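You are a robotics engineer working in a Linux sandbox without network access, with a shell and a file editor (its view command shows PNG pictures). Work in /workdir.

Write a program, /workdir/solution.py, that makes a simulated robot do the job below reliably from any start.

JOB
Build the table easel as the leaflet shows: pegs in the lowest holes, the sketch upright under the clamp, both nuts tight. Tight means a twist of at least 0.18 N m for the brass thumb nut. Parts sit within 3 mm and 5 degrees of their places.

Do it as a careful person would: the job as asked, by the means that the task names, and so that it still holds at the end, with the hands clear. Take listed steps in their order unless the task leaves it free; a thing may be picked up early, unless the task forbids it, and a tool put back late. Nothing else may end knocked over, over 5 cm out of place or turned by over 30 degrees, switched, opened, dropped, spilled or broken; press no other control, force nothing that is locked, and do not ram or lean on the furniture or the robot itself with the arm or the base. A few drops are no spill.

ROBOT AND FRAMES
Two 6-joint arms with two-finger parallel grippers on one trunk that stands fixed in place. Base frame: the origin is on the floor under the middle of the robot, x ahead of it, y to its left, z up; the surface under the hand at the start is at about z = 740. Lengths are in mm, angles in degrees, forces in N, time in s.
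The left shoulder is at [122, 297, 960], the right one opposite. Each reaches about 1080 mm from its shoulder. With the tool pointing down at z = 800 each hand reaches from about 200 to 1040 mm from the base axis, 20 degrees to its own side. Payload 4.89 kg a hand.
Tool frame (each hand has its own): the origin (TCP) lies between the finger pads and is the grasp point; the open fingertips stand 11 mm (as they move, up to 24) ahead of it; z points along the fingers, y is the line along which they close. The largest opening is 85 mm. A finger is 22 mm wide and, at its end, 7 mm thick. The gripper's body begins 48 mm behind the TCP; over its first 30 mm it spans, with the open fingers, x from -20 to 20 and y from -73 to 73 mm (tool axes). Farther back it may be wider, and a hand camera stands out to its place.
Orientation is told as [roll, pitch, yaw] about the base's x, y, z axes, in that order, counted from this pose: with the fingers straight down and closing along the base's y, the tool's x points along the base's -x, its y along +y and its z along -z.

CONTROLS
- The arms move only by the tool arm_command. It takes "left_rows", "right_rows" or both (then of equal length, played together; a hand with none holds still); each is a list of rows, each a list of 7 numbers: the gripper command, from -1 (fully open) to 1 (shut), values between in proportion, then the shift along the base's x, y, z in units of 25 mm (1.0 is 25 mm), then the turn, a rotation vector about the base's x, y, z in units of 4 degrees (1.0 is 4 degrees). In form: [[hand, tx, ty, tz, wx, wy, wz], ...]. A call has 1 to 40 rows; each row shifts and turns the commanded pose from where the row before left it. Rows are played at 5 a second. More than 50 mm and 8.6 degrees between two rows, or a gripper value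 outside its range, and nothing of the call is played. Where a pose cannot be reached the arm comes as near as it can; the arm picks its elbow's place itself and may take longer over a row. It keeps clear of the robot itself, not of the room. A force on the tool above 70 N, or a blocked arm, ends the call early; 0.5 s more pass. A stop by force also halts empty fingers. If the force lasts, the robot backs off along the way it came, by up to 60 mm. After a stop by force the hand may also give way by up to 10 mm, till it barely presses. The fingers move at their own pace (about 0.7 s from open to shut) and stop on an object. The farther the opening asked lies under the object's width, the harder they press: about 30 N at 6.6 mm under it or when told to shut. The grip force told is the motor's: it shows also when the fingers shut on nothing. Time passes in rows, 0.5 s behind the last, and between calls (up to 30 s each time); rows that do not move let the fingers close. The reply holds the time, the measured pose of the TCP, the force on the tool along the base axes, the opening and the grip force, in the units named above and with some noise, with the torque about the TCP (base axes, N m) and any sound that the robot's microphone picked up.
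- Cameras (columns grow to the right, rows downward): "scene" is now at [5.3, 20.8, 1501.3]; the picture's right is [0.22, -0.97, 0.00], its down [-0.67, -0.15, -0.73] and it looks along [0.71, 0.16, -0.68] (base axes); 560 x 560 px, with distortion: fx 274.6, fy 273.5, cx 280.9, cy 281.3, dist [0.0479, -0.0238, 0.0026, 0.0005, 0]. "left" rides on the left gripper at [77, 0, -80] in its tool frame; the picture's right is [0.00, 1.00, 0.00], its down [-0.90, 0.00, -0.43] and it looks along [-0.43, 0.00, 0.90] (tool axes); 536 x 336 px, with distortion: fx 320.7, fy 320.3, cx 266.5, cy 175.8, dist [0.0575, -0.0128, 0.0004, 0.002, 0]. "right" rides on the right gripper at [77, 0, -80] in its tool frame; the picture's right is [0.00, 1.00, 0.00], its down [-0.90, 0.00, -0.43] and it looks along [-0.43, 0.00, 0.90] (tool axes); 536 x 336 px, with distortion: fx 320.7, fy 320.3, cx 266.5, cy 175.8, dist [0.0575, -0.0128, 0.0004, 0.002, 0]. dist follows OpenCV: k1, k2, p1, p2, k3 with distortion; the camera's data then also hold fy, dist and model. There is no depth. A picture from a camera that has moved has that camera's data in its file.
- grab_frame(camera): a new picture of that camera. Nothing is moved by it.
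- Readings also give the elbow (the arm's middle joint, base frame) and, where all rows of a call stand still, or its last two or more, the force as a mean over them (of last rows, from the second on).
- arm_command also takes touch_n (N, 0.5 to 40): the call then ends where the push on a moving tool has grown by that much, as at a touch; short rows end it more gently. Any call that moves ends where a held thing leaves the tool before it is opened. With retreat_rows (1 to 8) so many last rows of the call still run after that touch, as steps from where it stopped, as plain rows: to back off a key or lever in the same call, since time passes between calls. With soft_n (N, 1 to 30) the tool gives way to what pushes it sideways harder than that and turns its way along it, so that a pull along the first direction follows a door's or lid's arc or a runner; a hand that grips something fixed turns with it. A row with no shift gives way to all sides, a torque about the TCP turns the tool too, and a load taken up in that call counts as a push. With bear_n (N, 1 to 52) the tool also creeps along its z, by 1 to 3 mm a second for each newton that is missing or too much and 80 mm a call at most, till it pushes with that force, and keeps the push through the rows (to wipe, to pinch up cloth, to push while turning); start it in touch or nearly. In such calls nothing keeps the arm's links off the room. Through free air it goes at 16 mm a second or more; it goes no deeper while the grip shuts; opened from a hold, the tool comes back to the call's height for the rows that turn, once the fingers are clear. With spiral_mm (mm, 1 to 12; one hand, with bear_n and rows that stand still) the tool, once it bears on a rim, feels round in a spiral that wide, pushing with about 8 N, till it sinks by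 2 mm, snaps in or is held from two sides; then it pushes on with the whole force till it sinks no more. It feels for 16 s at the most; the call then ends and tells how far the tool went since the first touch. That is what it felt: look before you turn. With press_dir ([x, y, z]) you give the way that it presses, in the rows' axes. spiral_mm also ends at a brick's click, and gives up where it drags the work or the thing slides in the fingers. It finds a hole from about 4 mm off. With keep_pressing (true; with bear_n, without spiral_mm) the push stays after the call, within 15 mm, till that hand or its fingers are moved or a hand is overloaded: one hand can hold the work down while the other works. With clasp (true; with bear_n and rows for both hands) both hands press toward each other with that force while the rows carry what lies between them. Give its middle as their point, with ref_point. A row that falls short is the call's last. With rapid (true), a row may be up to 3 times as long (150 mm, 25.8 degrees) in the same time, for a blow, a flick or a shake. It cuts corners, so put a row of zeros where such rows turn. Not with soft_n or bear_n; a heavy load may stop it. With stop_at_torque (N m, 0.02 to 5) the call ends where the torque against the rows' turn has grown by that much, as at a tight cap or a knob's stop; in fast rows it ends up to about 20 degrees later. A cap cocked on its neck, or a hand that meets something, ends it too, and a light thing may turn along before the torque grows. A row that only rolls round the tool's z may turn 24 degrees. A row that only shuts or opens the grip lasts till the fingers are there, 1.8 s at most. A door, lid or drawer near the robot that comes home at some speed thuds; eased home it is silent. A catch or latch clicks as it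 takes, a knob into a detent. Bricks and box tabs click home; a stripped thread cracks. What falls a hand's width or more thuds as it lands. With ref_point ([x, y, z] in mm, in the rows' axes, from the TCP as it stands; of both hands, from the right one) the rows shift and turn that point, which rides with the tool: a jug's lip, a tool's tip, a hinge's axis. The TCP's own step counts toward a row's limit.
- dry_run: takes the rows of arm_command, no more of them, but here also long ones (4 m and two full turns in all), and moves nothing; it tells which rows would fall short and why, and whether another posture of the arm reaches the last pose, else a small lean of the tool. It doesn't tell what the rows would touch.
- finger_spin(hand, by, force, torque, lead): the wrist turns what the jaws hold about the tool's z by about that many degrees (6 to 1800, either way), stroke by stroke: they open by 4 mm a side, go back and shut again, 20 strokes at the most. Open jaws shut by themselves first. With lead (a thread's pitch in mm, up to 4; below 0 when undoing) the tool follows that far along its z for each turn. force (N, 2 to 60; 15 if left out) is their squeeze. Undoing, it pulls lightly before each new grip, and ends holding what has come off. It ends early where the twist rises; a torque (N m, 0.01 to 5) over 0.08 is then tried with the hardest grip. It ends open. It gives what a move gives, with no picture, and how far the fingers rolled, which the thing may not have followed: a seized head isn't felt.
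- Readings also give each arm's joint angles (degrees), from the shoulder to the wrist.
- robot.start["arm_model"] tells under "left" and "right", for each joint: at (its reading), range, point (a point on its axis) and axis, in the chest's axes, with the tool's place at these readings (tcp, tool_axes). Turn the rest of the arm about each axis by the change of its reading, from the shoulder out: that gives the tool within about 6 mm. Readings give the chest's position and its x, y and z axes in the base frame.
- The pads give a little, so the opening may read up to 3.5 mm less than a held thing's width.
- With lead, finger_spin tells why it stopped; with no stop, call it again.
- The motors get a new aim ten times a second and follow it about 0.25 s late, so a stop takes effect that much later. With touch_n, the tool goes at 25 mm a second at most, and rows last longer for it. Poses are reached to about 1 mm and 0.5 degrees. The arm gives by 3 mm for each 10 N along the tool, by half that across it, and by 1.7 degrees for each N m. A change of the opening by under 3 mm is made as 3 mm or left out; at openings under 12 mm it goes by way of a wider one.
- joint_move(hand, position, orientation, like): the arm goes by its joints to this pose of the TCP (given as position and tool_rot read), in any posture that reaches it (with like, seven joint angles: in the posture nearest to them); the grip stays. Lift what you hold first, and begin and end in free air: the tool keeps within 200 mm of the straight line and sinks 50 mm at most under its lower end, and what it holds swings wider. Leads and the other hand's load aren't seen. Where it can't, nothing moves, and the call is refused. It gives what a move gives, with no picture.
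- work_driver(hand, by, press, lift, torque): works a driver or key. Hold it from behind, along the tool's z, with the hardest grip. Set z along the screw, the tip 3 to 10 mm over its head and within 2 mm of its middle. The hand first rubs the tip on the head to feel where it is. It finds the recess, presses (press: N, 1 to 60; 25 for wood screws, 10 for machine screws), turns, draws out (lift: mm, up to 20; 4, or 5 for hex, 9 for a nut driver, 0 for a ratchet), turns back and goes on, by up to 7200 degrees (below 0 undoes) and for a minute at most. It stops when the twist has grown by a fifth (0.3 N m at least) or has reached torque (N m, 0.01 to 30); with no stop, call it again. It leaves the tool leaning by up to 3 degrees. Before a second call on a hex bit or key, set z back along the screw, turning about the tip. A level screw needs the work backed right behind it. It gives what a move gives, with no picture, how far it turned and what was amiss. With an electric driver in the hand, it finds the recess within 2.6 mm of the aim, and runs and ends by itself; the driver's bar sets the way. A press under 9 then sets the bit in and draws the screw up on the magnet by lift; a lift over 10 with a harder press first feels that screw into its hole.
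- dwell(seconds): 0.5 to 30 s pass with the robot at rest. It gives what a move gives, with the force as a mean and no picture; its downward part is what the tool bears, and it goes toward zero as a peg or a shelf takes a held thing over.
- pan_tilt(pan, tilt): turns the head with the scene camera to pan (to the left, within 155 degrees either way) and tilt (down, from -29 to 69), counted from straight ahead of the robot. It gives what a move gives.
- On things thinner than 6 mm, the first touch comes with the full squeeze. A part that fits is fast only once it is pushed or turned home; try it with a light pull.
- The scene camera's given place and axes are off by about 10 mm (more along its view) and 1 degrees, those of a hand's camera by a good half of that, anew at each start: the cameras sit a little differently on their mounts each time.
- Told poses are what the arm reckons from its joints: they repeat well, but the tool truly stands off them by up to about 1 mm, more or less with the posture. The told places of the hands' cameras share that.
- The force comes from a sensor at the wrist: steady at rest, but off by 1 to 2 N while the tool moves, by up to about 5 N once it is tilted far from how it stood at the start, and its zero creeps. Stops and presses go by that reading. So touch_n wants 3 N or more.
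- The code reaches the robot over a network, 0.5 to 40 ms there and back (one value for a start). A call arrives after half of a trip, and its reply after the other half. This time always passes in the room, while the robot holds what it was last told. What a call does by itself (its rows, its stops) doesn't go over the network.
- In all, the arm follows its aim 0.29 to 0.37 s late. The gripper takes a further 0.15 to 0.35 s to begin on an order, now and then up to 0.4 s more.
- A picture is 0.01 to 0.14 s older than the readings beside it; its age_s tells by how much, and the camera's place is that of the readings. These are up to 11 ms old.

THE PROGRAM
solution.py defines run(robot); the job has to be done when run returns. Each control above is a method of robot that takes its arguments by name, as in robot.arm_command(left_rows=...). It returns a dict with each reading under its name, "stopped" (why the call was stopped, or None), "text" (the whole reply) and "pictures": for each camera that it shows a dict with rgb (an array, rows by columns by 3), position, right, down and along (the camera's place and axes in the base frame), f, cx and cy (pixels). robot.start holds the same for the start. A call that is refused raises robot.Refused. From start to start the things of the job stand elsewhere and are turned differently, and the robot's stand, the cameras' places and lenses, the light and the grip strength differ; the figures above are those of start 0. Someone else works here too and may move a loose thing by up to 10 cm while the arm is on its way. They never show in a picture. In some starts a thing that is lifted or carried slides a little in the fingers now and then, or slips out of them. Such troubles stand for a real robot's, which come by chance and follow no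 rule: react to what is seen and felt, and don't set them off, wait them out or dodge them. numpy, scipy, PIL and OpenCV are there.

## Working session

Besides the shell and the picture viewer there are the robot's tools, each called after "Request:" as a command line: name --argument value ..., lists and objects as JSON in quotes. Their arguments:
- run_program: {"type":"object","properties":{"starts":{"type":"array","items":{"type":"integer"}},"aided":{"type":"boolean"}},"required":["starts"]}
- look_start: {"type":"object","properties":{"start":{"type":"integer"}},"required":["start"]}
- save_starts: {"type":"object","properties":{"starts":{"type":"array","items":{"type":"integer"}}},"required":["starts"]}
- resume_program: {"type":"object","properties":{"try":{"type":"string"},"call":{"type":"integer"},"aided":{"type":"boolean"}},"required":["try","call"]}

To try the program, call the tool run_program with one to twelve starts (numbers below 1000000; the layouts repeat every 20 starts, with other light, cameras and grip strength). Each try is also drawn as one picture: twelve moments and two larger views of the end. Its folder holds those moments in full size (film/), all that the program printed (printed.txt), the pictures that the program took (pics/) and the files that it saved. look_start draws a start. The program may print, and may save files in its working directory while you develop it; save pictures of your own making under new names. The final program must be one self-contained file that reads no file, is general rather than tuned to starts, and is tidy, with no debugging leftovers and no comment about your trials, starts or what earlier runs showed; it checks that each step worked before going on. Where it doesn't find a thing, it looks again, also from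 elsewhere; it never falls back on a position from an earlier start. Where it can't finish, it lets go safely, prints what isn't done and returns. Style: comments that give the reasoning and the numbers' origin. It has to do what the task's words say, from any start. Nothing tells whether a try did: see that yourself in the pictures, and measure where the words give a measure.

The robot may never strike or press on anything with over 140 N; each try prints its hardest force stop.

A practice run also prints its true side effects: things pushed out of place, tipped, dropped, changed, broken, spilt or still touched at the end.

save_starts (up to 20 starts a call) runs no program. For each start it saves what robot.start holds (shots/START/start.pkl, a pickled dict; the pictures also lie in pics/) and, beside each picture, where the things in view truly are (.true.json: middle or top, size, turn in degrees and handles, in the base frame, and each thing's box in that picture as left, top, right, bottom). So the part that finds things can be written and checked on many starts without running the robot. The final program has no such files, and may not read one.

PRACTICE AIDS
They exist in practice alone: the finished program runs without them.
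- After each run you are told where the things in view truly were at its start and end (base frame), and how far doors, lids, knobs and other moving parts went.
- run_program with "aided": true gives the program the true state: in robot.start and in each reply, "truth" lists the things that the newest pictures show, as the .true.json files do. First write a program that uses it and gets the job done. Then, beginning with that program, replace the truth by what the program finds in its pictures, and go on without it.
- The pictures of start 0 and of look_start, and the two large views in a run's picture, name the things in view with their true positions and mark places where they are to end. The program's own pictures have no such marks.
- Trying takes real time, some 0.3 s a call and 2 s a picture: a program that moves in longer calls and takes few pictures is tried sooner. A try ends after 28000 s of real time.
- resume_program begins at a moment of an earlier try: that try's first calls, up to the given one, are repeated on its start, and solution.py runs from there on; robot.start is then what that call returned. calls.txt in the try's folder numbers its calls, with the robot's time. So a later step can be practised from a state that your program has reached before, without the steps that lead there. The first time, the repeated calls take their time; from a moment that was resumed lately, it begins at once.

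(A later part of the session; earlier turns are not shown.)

```bash
cd /workdir/dev; sed -n 330,660p p9_job.py
```

```text
            raise Trouble("the base cannot be moved")

    def prepare(self):
        """Move what the growing easel would bar from the hands, while it can still be had."""
        for stage, among, hold, thing in self.rehearse(self.base.pose):
            if hold is None and not stage.holds(thing, thing.pose):
                self.shift_to(thing, self.free_spots(thing, [self.base.footprint(40)]),
                              lambda spot: stage.holds(thing, spot, among))

    # -- Building -----------------------------------------------------------
    def build(self, kind, place):
        """Fetch a part and seat it. One that no grip takes straight there is first laid
        down where one does, or freed of a neighbour."""
        keep_off = [self.base.footprint(40)]
        for _ in range(4):
            among, hold, thing = self.best_way(kind, place)
            if hold:
                self.take(thing, hold)
                return self.seat(hold.arm, hold.place)
            if not among:
                break
            if any(self.shift_to(thing, self.free_spots(thing, keep_off),
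                                 lambda spot: self.holds(thing, spot, None if upside_down(thing) else among))
                   for thing in self.loose(kind)):
                continue
            neighbours = [t for thing in self.loose(kind) if not self.holds(thing, thing.pose) for t in self.loose()
                          if t is not thing and t.kind in LIGHT and self.holds(thing, thing.pose, but=[t])]
            if not any(self.shift_to(t, self.free_spots(t, keep_off + [t.footprint(30)])) for t in neighbours):
                break
        raise Trouble("no hand can bring a %s to its place" % kind)

    def brace(self, arm, busy):
        """Press the base down while the other hand goes through the busy poses: a peg takes
        more force than the 6 N at which the base slides. With 48 N on the plate's front half,
        friction holds 40 N in line with the peg, and 20 N from the plate's far end."""
        obstacles = self.obstacles(arm, [self.base], busy)
        with_base = self.obstacles(arm, (), busy)
        peg_x = apply(inv(self.base.pose), busy[0][:3, 3])[0]
        points = [(x, y) for x in (-108, -75, -45, -15, 15, 45, 75, 108) for y in (-55, -35, -12)
                  if np.hypot(*RECESS[:2, 3] - (x, y)) > 32]
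        ways = itertools.product(points, (15, 30, 42), range(0, 360, 30), range(0, 360, 45))
        arm.opening, tried = 0, 0
        for (x, y), lean, towards, roll in sorted(ways, key=lambda way: abs(way[0][0] - peg_x) + 2 * way[1]):
            touch = self.base.pose @ shift(x, y, PLATE + lean / 5) @ rz(towards) @ ry(lean) @ rz(roll) @ shift(0, 0, 24) @ DOWN
            poses = [moved(touch, (0, 0, dz)) for dz in (10, 30, 50)]
            if self.room_along(arm, poses, obstacles, 0, enough=12) < 12 or self.room_along(arm, poses, with_base, 0) < 5:
                continue
            # While the hand presses, its aim lies some 22 mm under the plate's top.
            if not self.guard_allows(arm, [poses[-1], touch, moved(touch, (0, 0, -22))], busy):
                continue
            poses, tried = self.route(arm, poses[-1]), tried + 1
            if poses is None and tried < 12:
                continue
            if poses is None or arm.play(poses):
                break
            log("  brace", round(peg_x), x, y, lean, towards, roll)  #DEV
            arm.way_out = arm.aim
            arm.line(moved(touch, (0, 0, 8)))
            arm.play([arm.aim] * 10, bear_n=48, press_dir=[0, 0, -1], keep_pressing=True)
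            log("  braced", arm.pose[:3, 3] - touch[:3, 3], arm.force)  #DEV
            return
        raise Trouble("the free hand cannot hold the base")

    def sight_easel(self, views, but=None):
        easel = [t for t in self.built() if t is not but]
        self.move_easel(shift(0, 0, self.table - self.base.pose[2, 3]))
        move, edges = fit(views, easel, self.base.pose, CLOSE_UP, self.solids(easel), (14, 8, 4, 2.5))
        log("  easel", untwist(inv(self.base.pose) @ move @ self.base.pose), edges)  #DEV
        if edges < 0.4:
            shot("lost", views[-1], easel, self.solids(easel))  #DEV
            raise Trouble("the easel is not where it was")
        self.move_easel(move)

    def line_up(self, arm, place, views):
        """Measure the load and its mates in the same pictures, so that the camera's own
        errors cancel, and return the pose that the load is to end in."""
        thing = arm.load
        views.append(arm.look())
        if self.in_hand(arm, views[-1]) < 0.3 and len(views) == 1:
            raise Trouble("the %s is not seen in the fingers" % thing.kind)
        views[-1].load = placed(thing.shape, arm.pose @ thing.held)
        if len(views) == 1:
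            self.sight_easel(views)
        mates = sorted(self.built(["upright"]), key=lambda t: gap(t.place, place)[0])
        if thing.kind in ("upright", "cup"):
            mates = [self.base]
        elif thing.kind in ROUND:
            mates = mates[:1]
        for mate in mates:
            # An upright may lean any way within its play, which is 3 mm at its top.
            pivot, sigma = (self.base.pose @ place, (1.5, 1.5, 1, 0.3, 0.3, 0.3)) if mate is self.base else \
                (mate.pose @ shift(0, 0, SOCKET_DEPTH / 2), (1.2, 1.2, 0.7, 0.6, 0.6, 0.3))
            move, edges = fit(views, [mate], pivot, sigma, self.solids([mate, thing]), (10, 5, 2.5))
            mate.pose = move @ mate.pose
            log("  mate", untwist(inv(pivot) @ move @ pivot), edges, "top", apply(inv(self.base.pose @ mate.place) @ mate.pose, (0, 0, POST)) - [0, 0, POST])  #DEV
        shot("line_" + thing.kind, views[-1], mates + [Thing(thing.kind, arm.pose @ thing.held)], self.solids(mates + [thing]))  #DEV
        one, two = (t.pose @ inv(t.place) @ place for t in (mates[0], mates[-1]))
        return one @ twist(untwist(inv(one) @ two) / 2)

    def press(self, arm, goal, fitting, idle):
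        """Go along the goal's z until the push is reached, in short steps at the gates, and
        give way to what pushes or twists the load aside. idle: the force and torque in free
        air. Returns how far the load then is from its place."""
        axes, drag, strains = goal[:3, :3], 0, 0
        for _ in range(80):
            load = arm.pose @ arm.load.held
            left = (inv(goal) @ load)[2, 3]
            force = (arm.force - idle[0]) @ axes
            torque = arm.torque - idle[1] + np.cross(arm.pose[:3, 3] - load[:3, 3], arm.force - idle[0]) / 1000
            log("    ", untwist(inv(goal) @ load), force, torque @ axes, arm.width)  #DEV
            # A snug part's drag grows with depth. At the first rim it is still under 9 N, and
            # at the end 5 N more than the last drag show that the part is home.
            inside = fitting.stop + 1.5 < left < fitting.gates[0] - 2
            push = min(fitting.push, np.inf if inside else 9 if left > fitting.gates[0] - 2 else drag + 5)
            strains += force[2] > push
            if strains > (3 if inside and arm.load.kind == "upright" else 0) or left < fitting.stop - (3 if fitting.stop == 0 else 6):
                break
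            drag = max(force[2], 0) if inside else drag
            step = min(left - gate - 1 for gate in fitting.gates + [-1] if left > gate - 5)
            step = 0 if force[2] > push else np.clip(step, 2.5, np.clip(fitting.gates[0] / 4, 2.5, 18))
            # The arm bends by 0.15 mm a newton sideways; under 1.5 N and 0.08 N m the readings
            # are noise. A part that jams is eased by 4 degrees a N m, twice the arm's own give.
            give = np.where(np.abs(force[:2]) > 1.5, 0.15 * force[:2], 0)
            ease = np.clip(4 * torque, -0.8, 0.8) * (np.abs(torque) > 0.08) * (inside and force[2] > 3)
            about = shift(*load[:3, 3])
            aim = moved(about @ turn(ease) @ inv(about) @ arm.aim, axes @ [*give, -step])
            stopped = arm.line(aim, 4.5, touch_n=push + 4)
            if stopped:
                log("    stopped", stopped, arm.force)  #DEV
                strains += 1
        return (inv(goal) @ arm.pose @ arm.load.held)[2, 3]

    def insert(self, arm, goal, fitting):
        """Press the load home; where it lands on a rim, lift it and try beside that spot."""
        thing, height = arm.load, fitting.gates[0] + 2
        for tries, (dx, dy) in enumerate(PROBES):
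            across = arm.pose[:3, 1]
            aim = moved(goal, dx * np.cross(goal[:3, 2], across) + dy * across)
            arm.settle(aim @ shift(0, 0, height) @ inv(thing.held))
            left = self.press(arm, aim, fitting, (arm.force, arm.torque))
            # Heights are good to 1.5 mm, so the same one again and again may well be the end.
            if left < fitting.stop + 2.5 + 0.2 * tries:
                return
            log("  stuck", dx, dy, left)  #DEV
            height = left + 3
            if min(abs(left - gate) for gate in fitting.gates) > 4.5:
                break
            arm.line(moved(arm.pose, 3 * goal[:3, 2]))
        raise Trouble("the %s sticks %.0f mm short of its place" % (thing.kind, left))

    def drive(self, arm, goal, fitting, place):
        """Push a peg home. Its hole catches it from 0.7 mm off only, finer than the arm steps,
        so from the rim it is felt in. Once in, it is never pulled: the upright would come too."""
        thing = arm.load
        arm.settle(goal @ shift(0, 0, fitting.gates[0] + 2) @ inv(thing.held))
        idle = arm.force, arm.torque
        for _ in range(4):
            left = self.press(arm, goal, fitting, idle)
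            if left > fitting.gates[0] - 2:
                arm.play([arm.aim] * 5, bear_n=8, spiral_mm=3.5, press_dir=[float(v) for v in -goal[:3, 2]])
                log("  spiral", untwist(inv(goal) @ arm.pose @ thing.held), arm.force - idle[0])  #DEV
                continue
            # The base may have slid, so the depth is measured on the upright itself.
            goal = self.line_up(arm, place, [])
            left = (inv(goal) @ arm.pose @ thing.held)[2, 3]
            log("  depth", left)  #DEV
            if left < 1.8:
                break
        if left > fitting.gates[0] - 2:
            raise Trouble("the peg does not find its hole")
        return goal

    def approach(self, arm, place):
        """Bring the load before its place, and return the pose that it is to end in."""
        thing, fitting = arm.load, FITTINGS[arm.load.kind]
        goal, views = self.base.pose @ place, []

        def station(*look):
            return self.station(goal, inv(thing.held), fitting, *look)

        self.travel(arm, station(fitting.looks[0]))
        if thing.kind == "peg":
            home = goal @ inv(thing.held)
            self.brace(self.other(arm), [station(), goal @ shift(0, 0, -15) @ inv(thing.held), home @ shift(0, 0, -fitting.retreat)])
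        goal = self.line_up(arm, place, views)
        arm.way_out = station()
        for look in fitting.looks[1:]:
            poses = between(arm.aim, station(look), 12)
            if self.room_along(arm, poses, self.obstacles(arm), close=True) > ENOUGH and not arm.play(poses + poses[-1:]):
                goal = self.line_up(arm, place, views)
        if any(fitting.looks[-1][:2]):
            arm.line(station((0, 0, 10)), 12)
        return goal

    def inspect(self, arm, thing, goal):
        """How far a part that was let go stands out of its place, by a new picture; if
        that does not show it, by pictures from other sides too."""
        thing.pose, views = goal, [arm.look()]
        for look_again in (False, True):
            if look_again:
                self.other(arm).back_out()
                views += self.close_ups(arm, thing.middle())
            pivot = goal @ shift(0, 0, thing.hull()[:, 2].mean())
            trials = [(height, *fit(views, [Thing(thing.kind, goal @ shift(0, 0, height))], pivot, (2, 2, 3, 1, 1, 1), self.solids([thing])))
                      for height in (0, 5, 10)]
            height, move, edges = max(trials, key=lambda trial: trial[2] - 0.02 * trial[0])
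            found = move @ goal @ shift(0, 0, height)
            log("  result", untwist(inv(goal) @ found), edges, [round(t[2], 2) for t in trials])  #DEV
            shot("done_" + thing.kind, views[0], [t for t in self.built() if t is not thing] + [Thing(thing.kind, found)])  #DEV
            if edges > 0.45:
                return (inv(goal) @ found)[2, 3]
        raise Trouble("the %s is not seen in its place" % thing.kind)

    def seat(self, arm, place):
        """Build the load in and let go. One that then shows short of its place is taken
        again where it is and pressed on. Pictures tell that to 2.5 mm."""
        thing, fitting, helper = arm.load, FITTINGS[arm.load.kind], self.other(arm)
        goal = self.approach(arm, place)
        if thing.kind == "peg":
            goal = self.drive(arm, goal, fitting, place)
        else:
            self.insert(arm, goal, fitting)
        for last in (False, False, True):
            held, tight = thing.held, thing.kind != "nut" or self.screw(arm, goal)
            if thing.kind != "nut":
                arm.line(moved(arm.pose, goal[:3, 2] * 0.5))
            self.let_go(arm, arm.pose @ shift(0, 0, -fitting.retreat))
            proud = self.inspect(arm, thing, goal)
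            # A washer that hangs on its stud's thread is run down by the nut.
            home = tight and (proud < 2.5 or thing.kind == "washer")
            again = goal @ shift(0, 0, max(proud, 0)) @ inv(held)
            if home or last or gap(arm.aim, again)[0] > fitting.retreat + 15:
                break
            log("  AGAIN", proud, tight)  #DEV
            arm.way_out = arm.aim
            if arm.line(again, 5, touch_n=6):
                break
            arm.jaws(0)
            arm.load, thing.held = thing, held
            if thing.kind != "nut":
                self.press(arm, goal, fitting._replace(push=fitting.push + 4), (arm.force, arm.torque))
        if not home:
            self.flaws.append("a %s is %s" % (thing.kind, "%.0f mm short of its place" % proud if tight else "not tight"))
        thing.place = EASEL @ inv(FEET) @ place if thing.kind == "upright" else place
        for part in self.built():
            part.pose = self.base.pose @ part.place
        arm.back_out()
        helper.back_out()
        self.park(helper)

    def screw(self, arm, goal):
        """The stud's pitch is 1 mm, so the nut takes six turns. It is tightened to 0.28 N m,
        which leaves the sensor's 0.03 N m of noise three times over the 0.18 asked for.
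        Returns whether that twist was reached with the nut down on its washer."""
        by = 1800
        for _ in range(8):
            stopped = arm.read(arm.robot.finger_spin(hand=arm.side, by=by, force=20, torque=0.28, lead=float(np.sign(by))))["stopped"]
            arm.aim = arm.pose
            left = (inv(goal) @ arm.pose @ arm.load.held)[2, 3]
            log("    spin", by, left, arm.width, arm.force, arm.torque)  #DEV
            if by > 0 and left < 3 and "rose to the torque asked" in str(stopped):
                return True
            if left < -5:
                break
            # A nut that binds high on its stud sits askew; a turn back frees it.
            by = -360 if stopped and by > 0 and left >= 3 else 1800
        return False

    # -- After a mishap -----------------------------------------------------
    def clear_hands(self):
        """Back out of close quarters, and put down what a hand still holds."""
        for arm in self.arms:
            if arm.lost:        # it is taken to lie under the hand until it is found again
                self.solids()
                thing, arm.load, arm.lost = arm.load, None, False
                thing.pose = moved(thing.pose, (0, 0, self.table - thing.outline()[:, 2].min()))
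            if not arm.load and arm.opening == 0 and arm.width > 1:
                arm.jaws(arm.width + 12)
            arm.back_out()
        for arm in self.arms:
            if arm.load:
                self.park(self.other(arm))
                self.put_away(arm)

    def put_away(self, arm):
        """Set the load down as it lay before: where it came from, or on the bare table."""
        thing, hold = arm.load, arm.hold
        stand_in = Thing(thing.kind, hold.source)
        spots = itertools.chain([hold.source] * (thing.kind != "canvas"), self.free_spots(stand_in, [self.base.footprint(40)]))
        tried = []
        for spot in itertools.islice(spots, 400):
            if len(tried) < 3 and all(gap(spot, other)[0] > 80 for other in tried) and self.holds(thing, spot, [hold]):
                if self.set_down(arm, spot, doubt=True):
                    return
                tried.append(spot)
        raise Trouble("there is no room to put the %s down" % thing.kind)


def run(robot):
    job = Job(robot)
    tasks = [("setting the base", job.place_base), ("measuring", job.measure), ("making room", job.prepare)]
    tasks += [("fitting the " + kind, functools.partial(job.build, kind, place)) for kind, place in STEPS]
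    troubles, unsure = [], True
    DEV["W"], total = job, len(tasks)  #DEV
    if RESUME: del tasks[:restore(job, pickle.loads(base64.b64decode(RESUME)))]; unsure = False  #DEV
    while tasks and troubles.count(tasks[0]) < 6:
        try:
            if unsure:
                job.clear_hands()
                job.survey(len(troubles))
                unsure = False
                checkpoint(job, total - len(tasks))  #DEV
            tasks[0][1]()
            del tasks[0]
            checkpoint(job, total - len(tasks))  #DEV
            if total - len(tasks) >= STOP: return  #DEV
        except Exception as trouble:    # whatever it is, the remedy is to free the hands and look anew
            print("While %s: %s." % (tasks[0][0], trouble))
            log("TROUBLE", trouble, "" if isinstance(trouble, Trouble) else __import__("traceback").format_exc()); [shot("trouble", a.look(), [t for t in job.things if t.kind in SHAPES]) for a in job.arms if gap(a.pose, a.rest)[0] > 30]  #DEV
            if STRICT: return  #DEV
            troubles, unsure = troubles + tasks[:1], True
            job.doubted.add(job.latest)
    for last_step in [job.clear_hands] + [functools.partial(job.park, arm) for arm in job.arms]:
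        try:
            last_step()
        except (Trouble, robot.Refused) as trouble:
            print("While clearing the hands: %s." % trouble)
    undone = job.flaws + [name for name, _ in tasks]
    print("Not done: %s." % "; ".join(undone) if undone else "The easel is built.")
```

```bash
cd /workdir; grep -v '^ *[0-9.]* *\(arrived\|found\|seat\|spot\)' runs/034_start69/log.txt | cut -c1-200 | sed -n 1,110p; ls runs/034_start69 | head -80; cat dev/vw.py dev/mont.py dev/t_hand.py
```

```text
  33.6 first sight 0.93 [(array([ 0.55,  5.83,  7.08, -0.34,  0.46, -0.24]), np.float64(738.8337227626039), np.float64(0.9860145422248144)), (array([ 0.7 , -1.64,  3.18, -0.22,  0.07, -0.05]), np.floa
  33.6 == checkpoint 0
  33.6 take base left merit 0.0 cost 0.0 opening 60
  65.5 sight base [ 0.94  0.11 -1.59  0.   -0.   -0.01] 0.98
  68.6   down [-0.26 -0.93  0.06 -0.1   0.2   0.  ] [0.  0.4 0.4] None 
  70.4   shut [-0.17 -0.29 -0.14 -0.2   0.2   0.  ] 38.10 30.40 [-0.89  2.12  1.08]
  75.3   in hand [ 0.01 -0.14 -0.08 -0.02 -0.03  0.03] 0.94
  79.7    # left ['stopped in row 19 (left hand): TOUCH'] [ 0.  -0.1 -6.1] 38.10
  79.7   set down [-0.09 -0.39 -1.65] [-0.7  0.7 -6.2] stopped in row 19 (left hand): the force on the tool changed by as much as was asked; the commanded pose now lies on the row's line, as far along
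  82.8 == checkpoint 1
  95.3 measure left 5 0.97 [ 0.61  5.89  6.88 -0.3   0.42 -0.24] [615.67 139.28 738.37] -110.14
 112.9 measure right 5 0.97 [-0.02 -4.27  5.14 -0.42  0.28  0.16] [614.97 140.01 738.06] -110.02
 112.9 == checkpoint 2
 112.9 == checkpoint 3
 112.9 take upright left merit 0.0 cost 0.0 opening 44
 125.2 sight upright [ 0.29 -1.5   0.79 -0.   -0.   -0.05] 0.80
 128.1   down [-0.   -0.35 -0.44 -0.01 -0.1  -0.15] [-0.1 -1.7  0. ] None 
 129.9   shut [-0.01 -0.25 -0.45 -0.01 -0.1  -0.15] 22.00 30.50 [ 0.21 -1.63  0.21]
 136.4   in hand [-0.08 -0.04  0.04  0.    0.01 -0.01] 0.73
 136.4   loose [-0.3  -1.51  1.53] 0.82 0.81
 136.4   easel [ 0.29  1.32 -0.11 -0.   -0.   -0.05] 0.95
 136.4   mate [ 0.    0.01  0.02  0.04  0.01 -0.01] 0.95 top [-0.  0.  0.]
 138.0   in hand [ 0.05 -0.04 -0.01  0.   -0.   -0.03] 0.79
 138.0   loose [-0.34 -1.65  1.5 ] 0.82 0.81
 138.0   mate [-0.07 -0.07  0.07  0.06  0.01 -0.02] 0.97 top [-0.  0.  0.]
 142.3      [-0.62 -0.46 38.06 -0.3   0.18 -0.18] [0. 0. 0.] [0. 0. 0.] 22.00
 143.1      [-0.26 -1.2  35.54 -0.4   0.18 -0.18] [-0.15 -0.18 -0.07] [ 0.05 -0.04  0.03] 22.00
 143.9      [-0.22 -0.58 33.41 -0.1   0.08 -0.22] [0.18 1.79 1.2 ] [-0.   -0.01  0.02] 22.00
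 144.7      [ 0.05 -0.8  31.   -0.4  -0.07 -0.1 ] [ 0.77 -0.28  0.46] [ 0.09 -0.04  0.04] 22.00
 145.9      [-0.11 -0.8  22.37 -0.3   0.18 -0.18] [0.01 0.93 0.34] [-0.1  -0.03  0.04] 22.00
 146.9      [-0.19 -0.49 12.77 -0.3   0.18 -0.18] [-0.26  0.15  0.18] [-0.   -0.05  0.05] 22.00
 147.8      [-0.07 -0.56  4.25 -0.3   0.18 -0.18] [-0.28  2.19  1.34] [ 0.05 -0.07  0.06] 22.00
 148.6      [ 0.21 -0.37  0.35 -0.5   0.18 -0.18] [-0.86 -0.78  0.44] [ 0.03 -0.13  0.09] 22.00
 149.6      [ 0.03 -0.38  0.24 -0.5   0.   -0.16] [0.3  0.6  6.39] [ 0.1  -0.11  0.04] 22.00
 153.4   result [-0.21  0.15  0.61  0.52 -0.16  0.04] 0.89 [np.float64(0.89), np.float64(0.89), np.float64(0.36)]
 153.4 == checkpoint 4
 153.4 take upright left merit -1.0 cost 1.0 opening 44
 158.2 sight upright [ 0.66 -0.91  0.54 -0.   -0.    0.  ] 0.80
 161.0   down [ 0.93 -0.45  0.33  0.1  -0.2  -0.  ] [ 0.9 -1.2  0.6] None 
 162.6   shut [ 0.64 -0.36  0.22  0.2   0.1  -0.  ] 22.00 31.20 [ 0.34 -1.41  0.44]
 169.2   in hand [-0.55  0.01 -0.03 -0.    0.    0.05] 0.61
 169.2   loose [-0.38 -1.26  2.97] 0.80 0.80
 169.2   SLID
 169.2   easel [ 0.22  0.64  0.21  0.    0.   -0.11] 0.88
 169.2   mate [ 0.1  -0.13 -0.15 -0.1   0.   -0.02] 0.85 top [-0.  0.  0.]
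 170.8   in hand [ 0.03 -0.01 -0.08  0.   -0.01 -0.  ] 0.50
 170.8   loose [ 0.77 -1.96 10.2 ] 0.77 0.76
 170.8   SLID
 170.8   mate [ 0.1  -0.35 -0.36 -0.08 -0.03  0.04] 0.89 top [-0.  0.  0.]
 175.3      [ 0.13  1.22 37.73  0.34 -0.08  0.06] [0. 0. 0.] [0. 0. 0.] 22.00
 176.1      [ 0.17  0.71 35.39  0.34 -0.08  0.06] [-0.07 -0.61  0.41] [ 0.15 -0.02  0.02] 22.00
 177.1      [-0.31  1.18 34.54 -0.06 -0.14  0.05] [0.43 1.44 4.82] [ 0.02  0.07 -0.03] 22.00
 177.9      [-0.36  1.08 34.5  -0.36 -0.14  0.05] [0.36 2.46 9.62] [-0.04  0.08  0.01] 22.00
 177.9   stuck 0 0 34.50
 182.6      [-0.72 -0.09 36.96  0.04  0.15 -0.01] [0. 0. 0.] [0. 0. 0.] 22.00
 183.3      [-0.94 -0.41 34.98  0.04  0.15 -0.01] [-0.62  0.53  0.01] [-0.09 -0.11  0.11] 22.00
 184.1      [-0.49 -0.19 34.68 -0.26  0.09 -0.02] [-0.81  2.8   6.62] [-0.25 -0.07  0.04] 22.00
 184.9      [-0.54 -0.54 34.52 -0.86  0.03 -0.02] [-1.08  1.07 10.88] [-0.19 -0.12  0.02] 22.00
 184.9   stuck 1.90 0.00 34.52
 189.6      [-0.6  -0.03 37.52 -0.06 -0.1  -0.04] [0. 0. 0.] [0. 0. 0.] 22.00
 190.4      [-0.5  -0.72 35.21 -0.06 -0.1  -0.04] [ 0.53  0.23 -0.45] [-0.1   0.08 -0.08] 22.00
 191.2      [-0.72 -0.9  34.71 -0.66 -0.03 -0.03] [ 0.84 -0.66  6.21] [ 0.01  0.13 -0.08] 22.00
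 192.0      [-0.66 -0.97 34.74 -0.76 -0.09 -0.04] [ 1.28  1.74 11.57] [-0.1   0.2  -0.12] 22.00
 192.0   stuck -1.90 0.00 34.74
 196.7      [-0.14  0.51 38.04 -0.06 -0.2   0.04] [0. 0. 0.] [0. 0. 0.] 22.00
 197.5      [ 0.2   0.19 34.85 -0.06 -0.2   0.04] [-0.08  0.6   0.5 ] [-0.01 -0.02  0.  ] 22.00
 198.2      [ 0.23 -0.04 34.74 -0.46 -0.31  0.12] [0.08 0.5  5.8 ] [-0.05 -0.02  0.07] 22.00
 199.0      [-0.14 -0.08 34.69 -0.76 -0.18  0.14] [1.54 1.   9.87] [-0.03  0.1   0.  ] 22.00
 199.0   stuck 0.95 1.65 34.69
 203.7      [ 0.74  0.61 38.14  0.14 -0.14  0.05] [0. 0. 0.] [0. 0. 0.] 22.00
 204.5      [ 0.74  0.16 35.58  0.14 -0.14  0.05] [ 0.51 -0.23  0.04] [ 0.05  0.08 -0.06] 22.00
 205.3      [ 0.38  0.14 35.1  -0.06 -0.14  0.05] [0.61 0.7  5.16] [ 0.16  0.11 -0.06] 22.00
 206.1      [ 0.33  0.04 35.05 -0.36 -0.14  0.05] [1.08 1.59 9.26] [ 0.01  0.18 -0.07] 22.00
 206.1   stuck -0.95 -1.65 35.05
 210.8      [ 0.02  0.49 38.06  0.04  0.15 -0.01] [0. 0. 0.] [0. 0. 0.] 22.00
 211.6      [-0.73  0.71 35.99  0.04  0.15 -0.01] [ 0.33  0.51 -0.29] [-0.13  0.06 -0.05] 22.00
 212.4      [ 0.07  0.89 34.77 -0.16  0.15 -0.01] [-0.23  0.92  3.29] [-0.1   0.   -0.01] 22.00
 213.2      [ 0.    0.81 34.72 -0.46  0.03 -0.02] [-0.24  2.49 10.43] [-0.08 -0.03 -0.01] 22.00
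 213.2   stuck -0.95 1.65 34.72
 217.9      [-0.2   0.67 37.46  0.34 -0.08  0.06] [0. 0. 0.] [0. 0. 0.] 22.00
 218.6      [-0.33  0.42 35.68  0.34 -0.08  0.06] [-0.02 -0.18  0.24] [ 0.06  0.01 -0.  ] 22.00
 219.5      [-0.74  0.39 34.72 -0.06 -0.1  -0.04] [0.69 2.16 4.7 ] [-0.11  0.11 -0.04] 22.00
 220.3      [-0.45  0.36 34.68 -0.46 -0.09 -0.04] [0.27 2.15 9.88] [-0.12  0.08 -0.01] 22.00
 220.3   stuck 0.95 -1.65 34.68
 221.1 TROUBLE the upright sticks 35 mm short of its place 
 227.1   in hand [-0.04  0.02 -0.03  0.   -0.    0.01] 0.52
 227.1   loose [ -1.35   2.62 -10.97] 0.77 0.71
 227.1   SLID
 234.2    # left ['stopped in row 31 (left hand): TOUCH'] [-0.2 -1.3 -0.4] 22.00
 234.2   set down [0.18 0.15 2.07] [-0.7 -1.5 -0.3] stopped in row 31 (left hand): the force on the tool changed by as much as was asked; the commanded pose now lies on the row's line, as far along as
 295.5   hunt upright 0.83 [657.78 429.49 746.21] 5
 295.5     close 0.79 [657.78 429.45 746.79] tilt 90.00
 295.5 == checkpoint 104
 295.5 take upright left merit -1.0 cost 1.0 opening 44
 304.2 sight upright [ 0.44 -1.    0.08  0.   -0.    0.06] 0.80
 307.1   down [-0.16  0.31  0.23 -0.11  0.2   0.01] [ 0.3 -1.7  0.3] None 
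 308.7   shut [ 0.04  0.22  0.15 -0.11  0.2   0.01] 22.00 31.20 [ 0.45 -1.55  0.73]
 315.2   in hand [ 0.05 -0.01  0.06 -0.    0.02  0.1 ] 0.50
 315.2   loose [-0.07 -5.36  5.68] 0.78 0.76
 315.2   SLID
 315.2   easel [-0.26  2.41 -0.39 -0.   -0.    0.13] 0.85
 315.2   mate [-0.04 -0.15 -0.13 -0.01 -0.01  0.01] 0.83 top [-0.  0.  0.]
 317.1   in hand [ 0.07  0.01 -0.02  0.   -0.    0.02] 0.55
 317.1   loose [1.34 1.73 8.31] 0.75 0.70
 317.1   SLID
 317.1   mate [-0.05  0.94  0.9   0.09  0.04 -0.05] 0.88 top [ 0. -0.  0.]
 321.8      [-0.04 -0.04 38.16 -0.09 -0.13  0.27] [0. 0. 0.] [0. 0. 0.] 22.00
 322.5      [ 0.18 -0.5  35.71 -0.09 -0.13  0.27] [-0.48  0.23  0.47] [ 0.03 -0.07  0.08] 22.00
 323.3      [-0.11  0.62 33.59 -0.19 -0.09  0.18] [-1.08  0.38  1.96] [-0.06 -0.07  0.04] 22.00
 324.1      [-0.12  0.44 33.66 -0.49 -0.09  0.18] [-0.16  2.32  7.31] [-0.18  0.06 -0.01] 22.00
calls.txt
film
film.png
log.txt
pics
printed.txt
s001_sight_base.jpg
s002_sight_upright.jpg
s003_line_upright.jpg
s004_line_upright.jpg
s005_done_upright.jpg
s006_sight_upright.jpg
s007_line_upright.jpg
s008_line_upright.jpg
s009_trouble.jpg
s010_hunt_upright.jpg
s011_sight_upright.jpg
s012_line_upright.jpg
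s013_line_upright.jpg
s014_trouble.jpg
s015_hunt_upright.jpg
s016_sight_upright.jpg
s017_line_upright.jpg
s018_line_upright.jpg
s019_done_upright.jpg
s020_done_upright.jpg
s021_trouble.jpg
s022_hunt_upright.jpg
s023_trouble.jpg
s024_hunt_upright.jpg
s025_trouble.jpg
s026_hunt_upright.jpg
s027_hunt_upright.jpg
s028_trouble.jpg
solution.py
state_00.pkl
state_01.pkl
state_02.pkl
state_03.pkl
state_04.pkl
state_104.pkl
state_204.pkl
state_304.pkl
state_404.pkl
state_504.pkl
v001.pkl
v002.pkl
v003.pkl
v004.pkl
v005.pkl
v006.pkl
v007.pkl
v008.pkl
v009.pkl
v010.pkl
v011.pkl
v012.pkl
v013.pkl
v014.pkl
v015.pkl
v016.pkl
v017.pkl
v018.pkl
v019.pkl
v020.pkl
v021.pkl
v022.pkl
v023.pkl
v024.pkl
v025.pkl
v026.pkl
v027.pkl
v028.pkl
v029.pkl
v030.pkl
v031.pkl
v032.pkl
v033.pkl
v034.pkl
v035.pkl
# offline access to the views kept by a dev run
import pickle,glob,offline
g=offline.load('x_dev.py'); globals().update({k:v for k,v in g.items() if not k.startswith('__')})
g['log']=lambda *a:print(*[('%.2f'%x if isinstance(x,float) else x) for x in a]); g['extra']=lambda a:''
def load(run,n):
    d=pickle.load(open(glob.glob(f'/workdir/runs/{run}*/v{n:03d}.pkl')[0] if isinstance(n,int) else n,'rb'))
    W=Job(offline.FakeRobot(0)); a=W.arms[d['side']=='right']; DEV['W']=W
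    a.mount,a.teal,a.pose,a.aim,a.width,a.opening=d['mount'],d['teal'],d['tool'],d['tool'],d['width'],d['width']
    W.table,W.top=d['table'],d['top']
    for k,p,pl,h in d['things']:
        t=Thing(k,p); t.place,t.held=pl,h; W.things.append(t)
        if k=='base': W.base=t
        if h is not None: a.load=t
    W.solids()
    return W,a,View(d,a)
def zoom(v,things,at,half=45,s=7,screens=()):
    c=v.project(at)[0].round().astype(int); x0,y0=np.clip(c-half,0,v.size-2*half)
    im=cv2.resize(np.ascontiguousarray(v.rgb[y0:y0+2*half,x0:x0+2*half,::-1]),None,fx=s,fy=s,interpolation=cv2.INTER_CUBIC)
    for th in things:
        t=Trace(v,th.shape,inv(v.pose)@th.pose,[*screens,*[b for o in things if o is not th for b in o.solids()]]).search(2.5); m=t.match(np.zeros(len(t.uv)),1)[0]
        for p,mm in zip(t.uv,m): cv2.circle(im,tuple((((p-[x0,y0]+.5)*s-.5)*16).round().astype(int)),26,(0,255,0) if abs(mm)<.7 else (255,0,0) if abs(mm)<2 else (0,0,255),-1,cv2.LINE_AA,4)
    return im
import sys,cv2,numpy as np
def mont(files,out,cols=3,scale=1.0,flip=True,crop=None,gain=1.0):
    ims=[]
    for f in files:
        im=cv2.imread(f) if isinstance(f,str) else f
        if flip: im=im[::-1,::-1]
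        if crop: im=im[crop[1]:crop[3],crop[0]:crop[2]]
        im=cv2.resize(np.ascontiguousarray(im),None,fx=scale,fy=scale,interpolation=cv2.INTER_CUBIC if scale>=1 else cv2.INTER_AREA)
        im=np.clip(im*gain,0,255).astype(np.uint8)
        if isinstance(f,str): cv2.putText(im,f.split('/')[-1][:-4],(4,14),0,.5,(0,255,255),1)
        ims.append(im)
    H=max(i.shape[0] for i in ims);W=max(i.shape[1] for i in ims)
    ims=[cv2.copyMakeBorder(i,0,H-i.shape[0],0,W-i.shape[1],0) for i in ims]
    while len(ims)%cols: ims.append(np.zeros_like(ims[0]))
    cv2.imwrite(out,np.vstack([np.hstack(ims[i:i+cols]) for i in range(0,len(ims),cols)]))
# t_hand.py RUN:TIME ... : zoomed in-hand views with the stored held pose
from vw import *
import sys
from mont import mont
def find(run,tm):
    c=[(abs(d['time']-tm),p) for p in sorted(glob.glob(f'/workdir/runs/{run}/v*.pkl')) for d in [pickle.load(open(p,'rb'))] if any(t[3] is not None for t in d['things']) and d['time']<tm+.2]
    return min(c)[1]
if __name__=='__main__':
    ims=[]
    for a in sys.argv[1:]:
        run,tm=a.split(':'); W,arm,v=load(None,find('028_start'+run if len(run)<4 else run,float(tm)))
        im=zoom(v,[arm.load],arm.pose@np.array([0,0,25,1.])[:3] if 0 else apply(arm.pose,(0,0,25)),half=96,s=2)[::-1,::-1].copy(); cv2.putText(im,a+' '+arm.load.kind,(4,16),0,.55,(0,255,255),1); ims.append(im)
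    mont(ims,'/workdir/m0.png',4,1,flip=False)
```

```bash
cd /workdir/dev; cat > t_up69.py <<'E'
from t_hand import *
ims=[]
for tm in (136.4,169.2,170.8):
    W,arm,v=load(None,find('034_start69',tm))
    print(tm,untwist(arm.load.held))
    im=cv2.resize(v.rgb[:,:,::-1],None,fx=2,fy=2,interpolation=cv2.INTER_CUBIC)
    th=arm.load
    t=Trace(v,th.shape,inv(v.pose)@th.pose,[]).search(2.5); m=t.match(np.zeros(len(t.uv)),1)[0]
    im2=im.copy()
    for p,mm,w in zip(t.uv,m,t.worth): cv2.circle(im2,tuple((((p+.5)*2-.5)*16).round().astype(int)),int(10+12*w),(0,255,0) if abs(mm)<.7 else (255,0,0) if abs(mm)<2 else (0,0,255),-1,cv2.LINE_AA,4)
    ims+= [im[:,300:760][::-1,::-1],im2[:,300:760][::-1,::-1]]
mont([ims[1],ims[2],ims[3],ims[5]],'/workdir/m0.png',4,1,flip=False)
E
python3 t_up69.py
```

```text
136.4 [  57.57   -0.    101.13 -105.31 -105.31   36.37]
169.2 [ 61.78  -0.    76.4  -97.39 -97.39  45.62]
170.8 [ 64.52   0.    74.32 -95.39 -95.41  47.75]
```

View /workdir/m0.png

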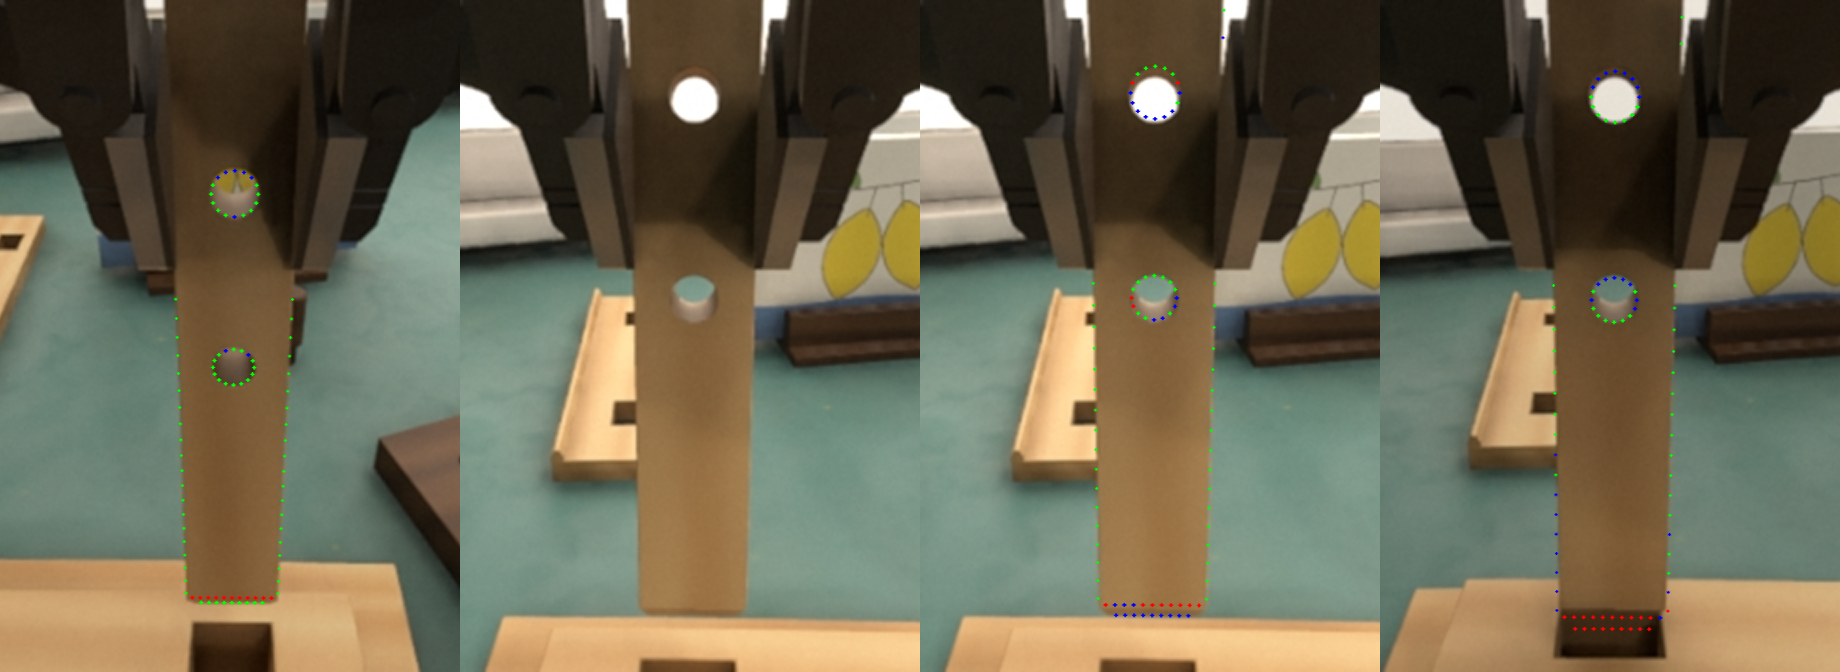

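```bash
cd /workdir; for f in runs/0{2[0-9],3[0-4]}_*/log.txt; do awk -v f=$f '/ take /{k=$3} /in hand/{h=$NF} /loose/{l=$0} /SLID/{sub(/^ *[0-9.]* *loose/,"",l); print substr(f,6,12),$1,k,"tight",h,l}' $f; done | cut -c1-120
```

```text
028_start49/ 283.4 peg tight 0.79  283.4   in hand [ 0.79  0.07  0.04  0.   -0.   -0.  ] 0.62 loose [0.68 0.38 6.55] 0.7
028_start49/ 369.6 peg tight 0.77  369.6   in hand [ 0.37 -0.02  0.04 -0.   -0.   -0.  ] 0.60 loose [-3.58  0.78 -6.11] 
028_start49/ 379.9 peg tight 0.81  379.9   in hand [ 2.87 -0.06  0.2  -0.   -0.    0.  ] 0.44 loose [-0.71  2.48 13.88] 
028_start50/ 276.6 peg tight 0.85  276.6   in hand [-1.67  0.11 -0.07  0.01  0.   -0.  ] 0.51 loose [-1.62 -0.85 -2.91] 
028_start50/ 293.7 peg tight 0.62  293.7   in hand [ 0.48  0.    0.03  0.   -0.   -0.  ] 0.00 loose [7.96 3.26 0.94] 0.6
028_start50/ 337.9 peg tight 0.69  337.9   in hand [ 0.11  0.11 -0.01  0.01 -0.   -0.  ] 0.51 loose [-1.34  0.57 -1.93] 
028_start50/ 354.2 peg tight 0.71  354.2   in hand [ 0.11  0.    0.01 -0.   -0.   -0.  ] 0.43 loose [-0.07  0.01  4.55] 
028_start51/ 306.2 peg tight 0.71  306.2   in hand [ 0.47  0.04  0.03  0.   -0.   -0.  ] 0.56 loose [-1.29  0.76 -2.42] 
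028_start52/ 83.7 base tight 0.96   83.7   in hand [ 0.23 -0.23  0.07  0.01  0.01  0.13] 0.32 loose [ 0.96 -0.    2.45] 
028_start52/ 92.4 base tight 0.89   92.4   in hand [ 1.62 -0.48 -0.07  0.01 -0.01  0.22] 0.24 loose [ 0.06 -6.98  4.72] 
028_start52/ 183.2 base tight 0.96  183.2   in hand [ 0.18 -0.32  0.01  0.01  0.    0.13] 0.18 loose [ 0.48 -6.47  8.5 ]
028_start52/ 192.5 base tight 0.90  192.5   in hand [-0.11 -0.01 -0.02  0.   -0.    0.  ] 0.03 loose [ 1.99  0.32 14.07]
028_start55/ 187.5 peg tight 0.78  187.5   in hand [-1.34 -0.05 -0.12 -0.   -0.    0.  ] 0.51 loose [-3.44  0.38 -5.6 ] 
028_start55/ 265.9 peg tight 0.76  265.9   in hand [ 0.77 -0.02  0.02 -0.   -0.    0.  ] 0.52 loose [-3.5   1.78 -5.39] 
028_start56/ 183.8 upright tight 0.81  183.8   in hand [ 0.05 -0.14 -0.06 -0.   -0.01  0.13] 0.65 loose [-0.21 -0.03 -0.
028_start56/ 217.3 upright tight 0.81  217.3   in hand [-0.5  -0.07 -0.   -0.    0.    0.11] 0.62 loose [-0.14 -3.16  3.
028_start56/ 240.9 upright tight 0.86  240.9   in hand [ 1.5   0.17  0.02  0.    0.   -0.11] 0.42 loose [-6.2   0.04  0.
028_start56/ 571.1 canvas tight 0.92  571.1   in hand [ 0.03  0.52 -0.04 -0.01 -0.   -0.13] 0.50 loose [-0.09 -7.04  0.6
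028_start56/ 653.6 rail tight 0.83  653.6   in hand [-0.34  0.13 -0.06  0.   -0.    0.04] 0.57 loose [ 0.12 -2.19 -0.23]
028_start57/ 90.9 base tight 0.97   90.9   in hand [-0.18 -0.19 -0.41 -0.07 -0.04  0.03] 0.51 loose [-0.02 -2.3  -0.13] 
028_start57/ 251.7 peg tight 0.85  251.7   in hand [ 0.59  0.07  0.02  0.   -0.   -0.  ] 0.60 loose [-2.24  1.24 -3.02] 
028_start57/ 266.1 peg tight 0.75  266.1   in hand [ 0.14 -0.    0.01 -0.   -0.    0.  ] 0.38 loose [-0.18  0.29 -1.8 ] 
028_start57/ 1095.0 cup tight 0.88 1095.0   in hand [ 2.33 -0.02  0.03  0.    0.01 -0.  ] 0.54 loose [-1.06  0.09  6.02]
028_start58/ 79.4 peg tight 0.81   79.4   in hand [ 0.56  0.11  0.03  0.01 -0.   -0.  ] 0.53 loose [-2.32  2.07 -2.58] 0
028_start58/ 246.5 peg tight 0.77  246.5   in hand [ 0.88  0.03  0.09  0.   -0.   -0.  ] 0.60 loose [-1.65  1.   -2.39] 
028_start58/ 261.3 peg tight 0.79  261.3   in hand [-0.31 -0.02  0.06 -0.    0.    0.  ] 0.62 loose [ 0.48 -0.23  4.37] 
028_start58/ 478.5 rail tight 0.81  478.5   in hand [-0.32  0.07 -0.04  0.   -0.   -0.  ] 0.62 loose [ 0.06 -2.19  0.64]
028_start60/ 84.2 base tight 0.97   84.2   in hand [ 1.26  0.35 -0.01 -0.02 -0.   -0.18] 0.18 loose [-0.88 -0.2  -7.89] 
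028_start60/ 93.5 base tight 0.96   93.5   in hand [ 0.01  0.24 -0.   -0.01 -0.   -0.13] 0.12 loose [ -1.84  -0.23 -11.3
028_start60/ 190.3 base tight 0.94  190.3   in hand [-1.47 -0.24 -0.09  0.03 -0.01  0.18] 0.31 loose [-0.51 -0.26 -2.99]
028_start60/ 280.9 base tight 0.94  280.9   in hand [0.06 0.2  0.23 0.2  0.03 0.19] 0.73 loose [0.09 0.66 0.13] 0.94
028_start60/ 294.1 base tight 0.94  294.1   in hand [-1.68 -0.37 -0.09  0.02 -0.01  0.21] 0.30 loose [ 0.17 -0.08 -3.38]
028_start61/ 78.2 peg tight 0.73   78.2   in hand [ 0.41 -0.11  0.05 -0.01  0.    0.  ] 0.49 loose [-2.61  1.44 -4.32] 0
028_start61/ 98.1 peg tight 0.82   98.1   in hand [-0.07 -0.12  0.02 -0.01  0.    0.  ] 0.61 loose [-1.42  0.58 -3.16] 0
028_start61/ 267.5 peg tight 0.78  267.5   in hand [-0.28 -0.06 -0.07 -0.   -0.    0.  ] 0.61 loose [-0.48 -0.09 -2.68] 
028_start61/ 377.1 peg tight 0.71  377.1   in hand [ 0.9  -0.03  0.04 -0.   -0.    0.  ] 0.55 loose [-3.05  1.56 -5.36] 
028_start64/ 299.7 peg tight 0.77  299.7   in hand [ 0.67  0.03  0.11  0.    0.   -0.  ] 0.60 loose [-3.02  1.29 -3.75] 
028_start64/ 313.2 peg tight 0.75  313.2   in hand [ 0.02  0.    0.    0.    0.   -0.  ] 0.00 loose [-1.28  6.35  2.27] 
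028_start64/ 383.8 peg tight 0.72  383.8   in hand [-0.  0.  0.  0.  0.  0.] 0.00 loose [-4.01  7.17  3.05] 0.72
028_start64/ 617.7 rail tight 0.90  617.7   in hand [ 0.29  0.04 -0.11 -0.   -0.01  0.11] 0.73 loose [-0.26  0.18 -0.68]
028_start64/ 735.1 nut tight 0.73  735.1   in hand [ 0.24 -0.06  0.01 -0.   -0.    0.  ] 0.53 loose [-1.95  6.33 -0.01] 
028_start64/ 746.1 nut tight 0.92  746.1   in hand [ 0.44  0.02 -0.01 -0.    0.   -0.  ] 0.45 loose [ 1.96 -5.57 -2.24] 
034_start65/ 464.0 peg tight 0.40  [ 5.94 -1.57  0.22] 0.67 0.64
034_start66/ 552.4 peg tight 0.46  [-0.76  0.46 -0.21] 0.65 0.64
034_start66/ 700.9 ledge tight 0.70  [-0.6  -1.49  0.5 ] 0.84 0.83
034_start66/ 1265.3 clamp tight 0.48  [ 0.05 -1.81 -0.59] 0.90 0.89
034_start67/ 333.8 peg tight 0.00  [-3.19  0.99  0.19] 0.82 0.79
034_start67/ 798.4 washer tight 0.77  [ 1.16 -4.12  8.82] 0.92 0.90
034_start68/ 73.8 base tight 0.32  [ 0.56 -5.47 -0.52] 0.89 0.87
034_start68/ 139.2 upright tight 0.69  [ 0.21 -0.51  0.86] 0.92 0.92
034_start68/ 504.4 peg tight 0.35  [  0.56 -12.03   0.02] 0.64 0.58
034_start68/ 563.3 peg tight 0.46  [-0.78  0.76 -0.2 ] 0.67 0.65
034_start69/ 169.2 upright tight 0.61  [-0.38 -1.26  2.97] 0.80 0.80
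034_start69/ 170.8 upright tight 0.50  [ 0.77 -1.96 10.2 ] 0.77 0.76
034_start69/ 227.1 upright tight 0.52  [ -1.35   2.62 -10.97] 0.77 0.71
034_start69/ 315.2 upright tight 0.50  [-0.07 -5.36  5.68] 0.78 0.76
034_start69/ 317.1 upright tight 0.55  [1.34 1.73 8.31] 0.75 0.70
034_start69/ 348.2 upright tight 0.45  [ -0.93   0.52 -14.88] 0.77 0.76
034_start69/ 438.8 upright tight 0.56  [-0.41 -1.69  3.53] 0.76 0.75
034_start69/ 440.6 upright tight 0.46  [ 0.77 -1.72 10.4 ] 0.77 0.76
```

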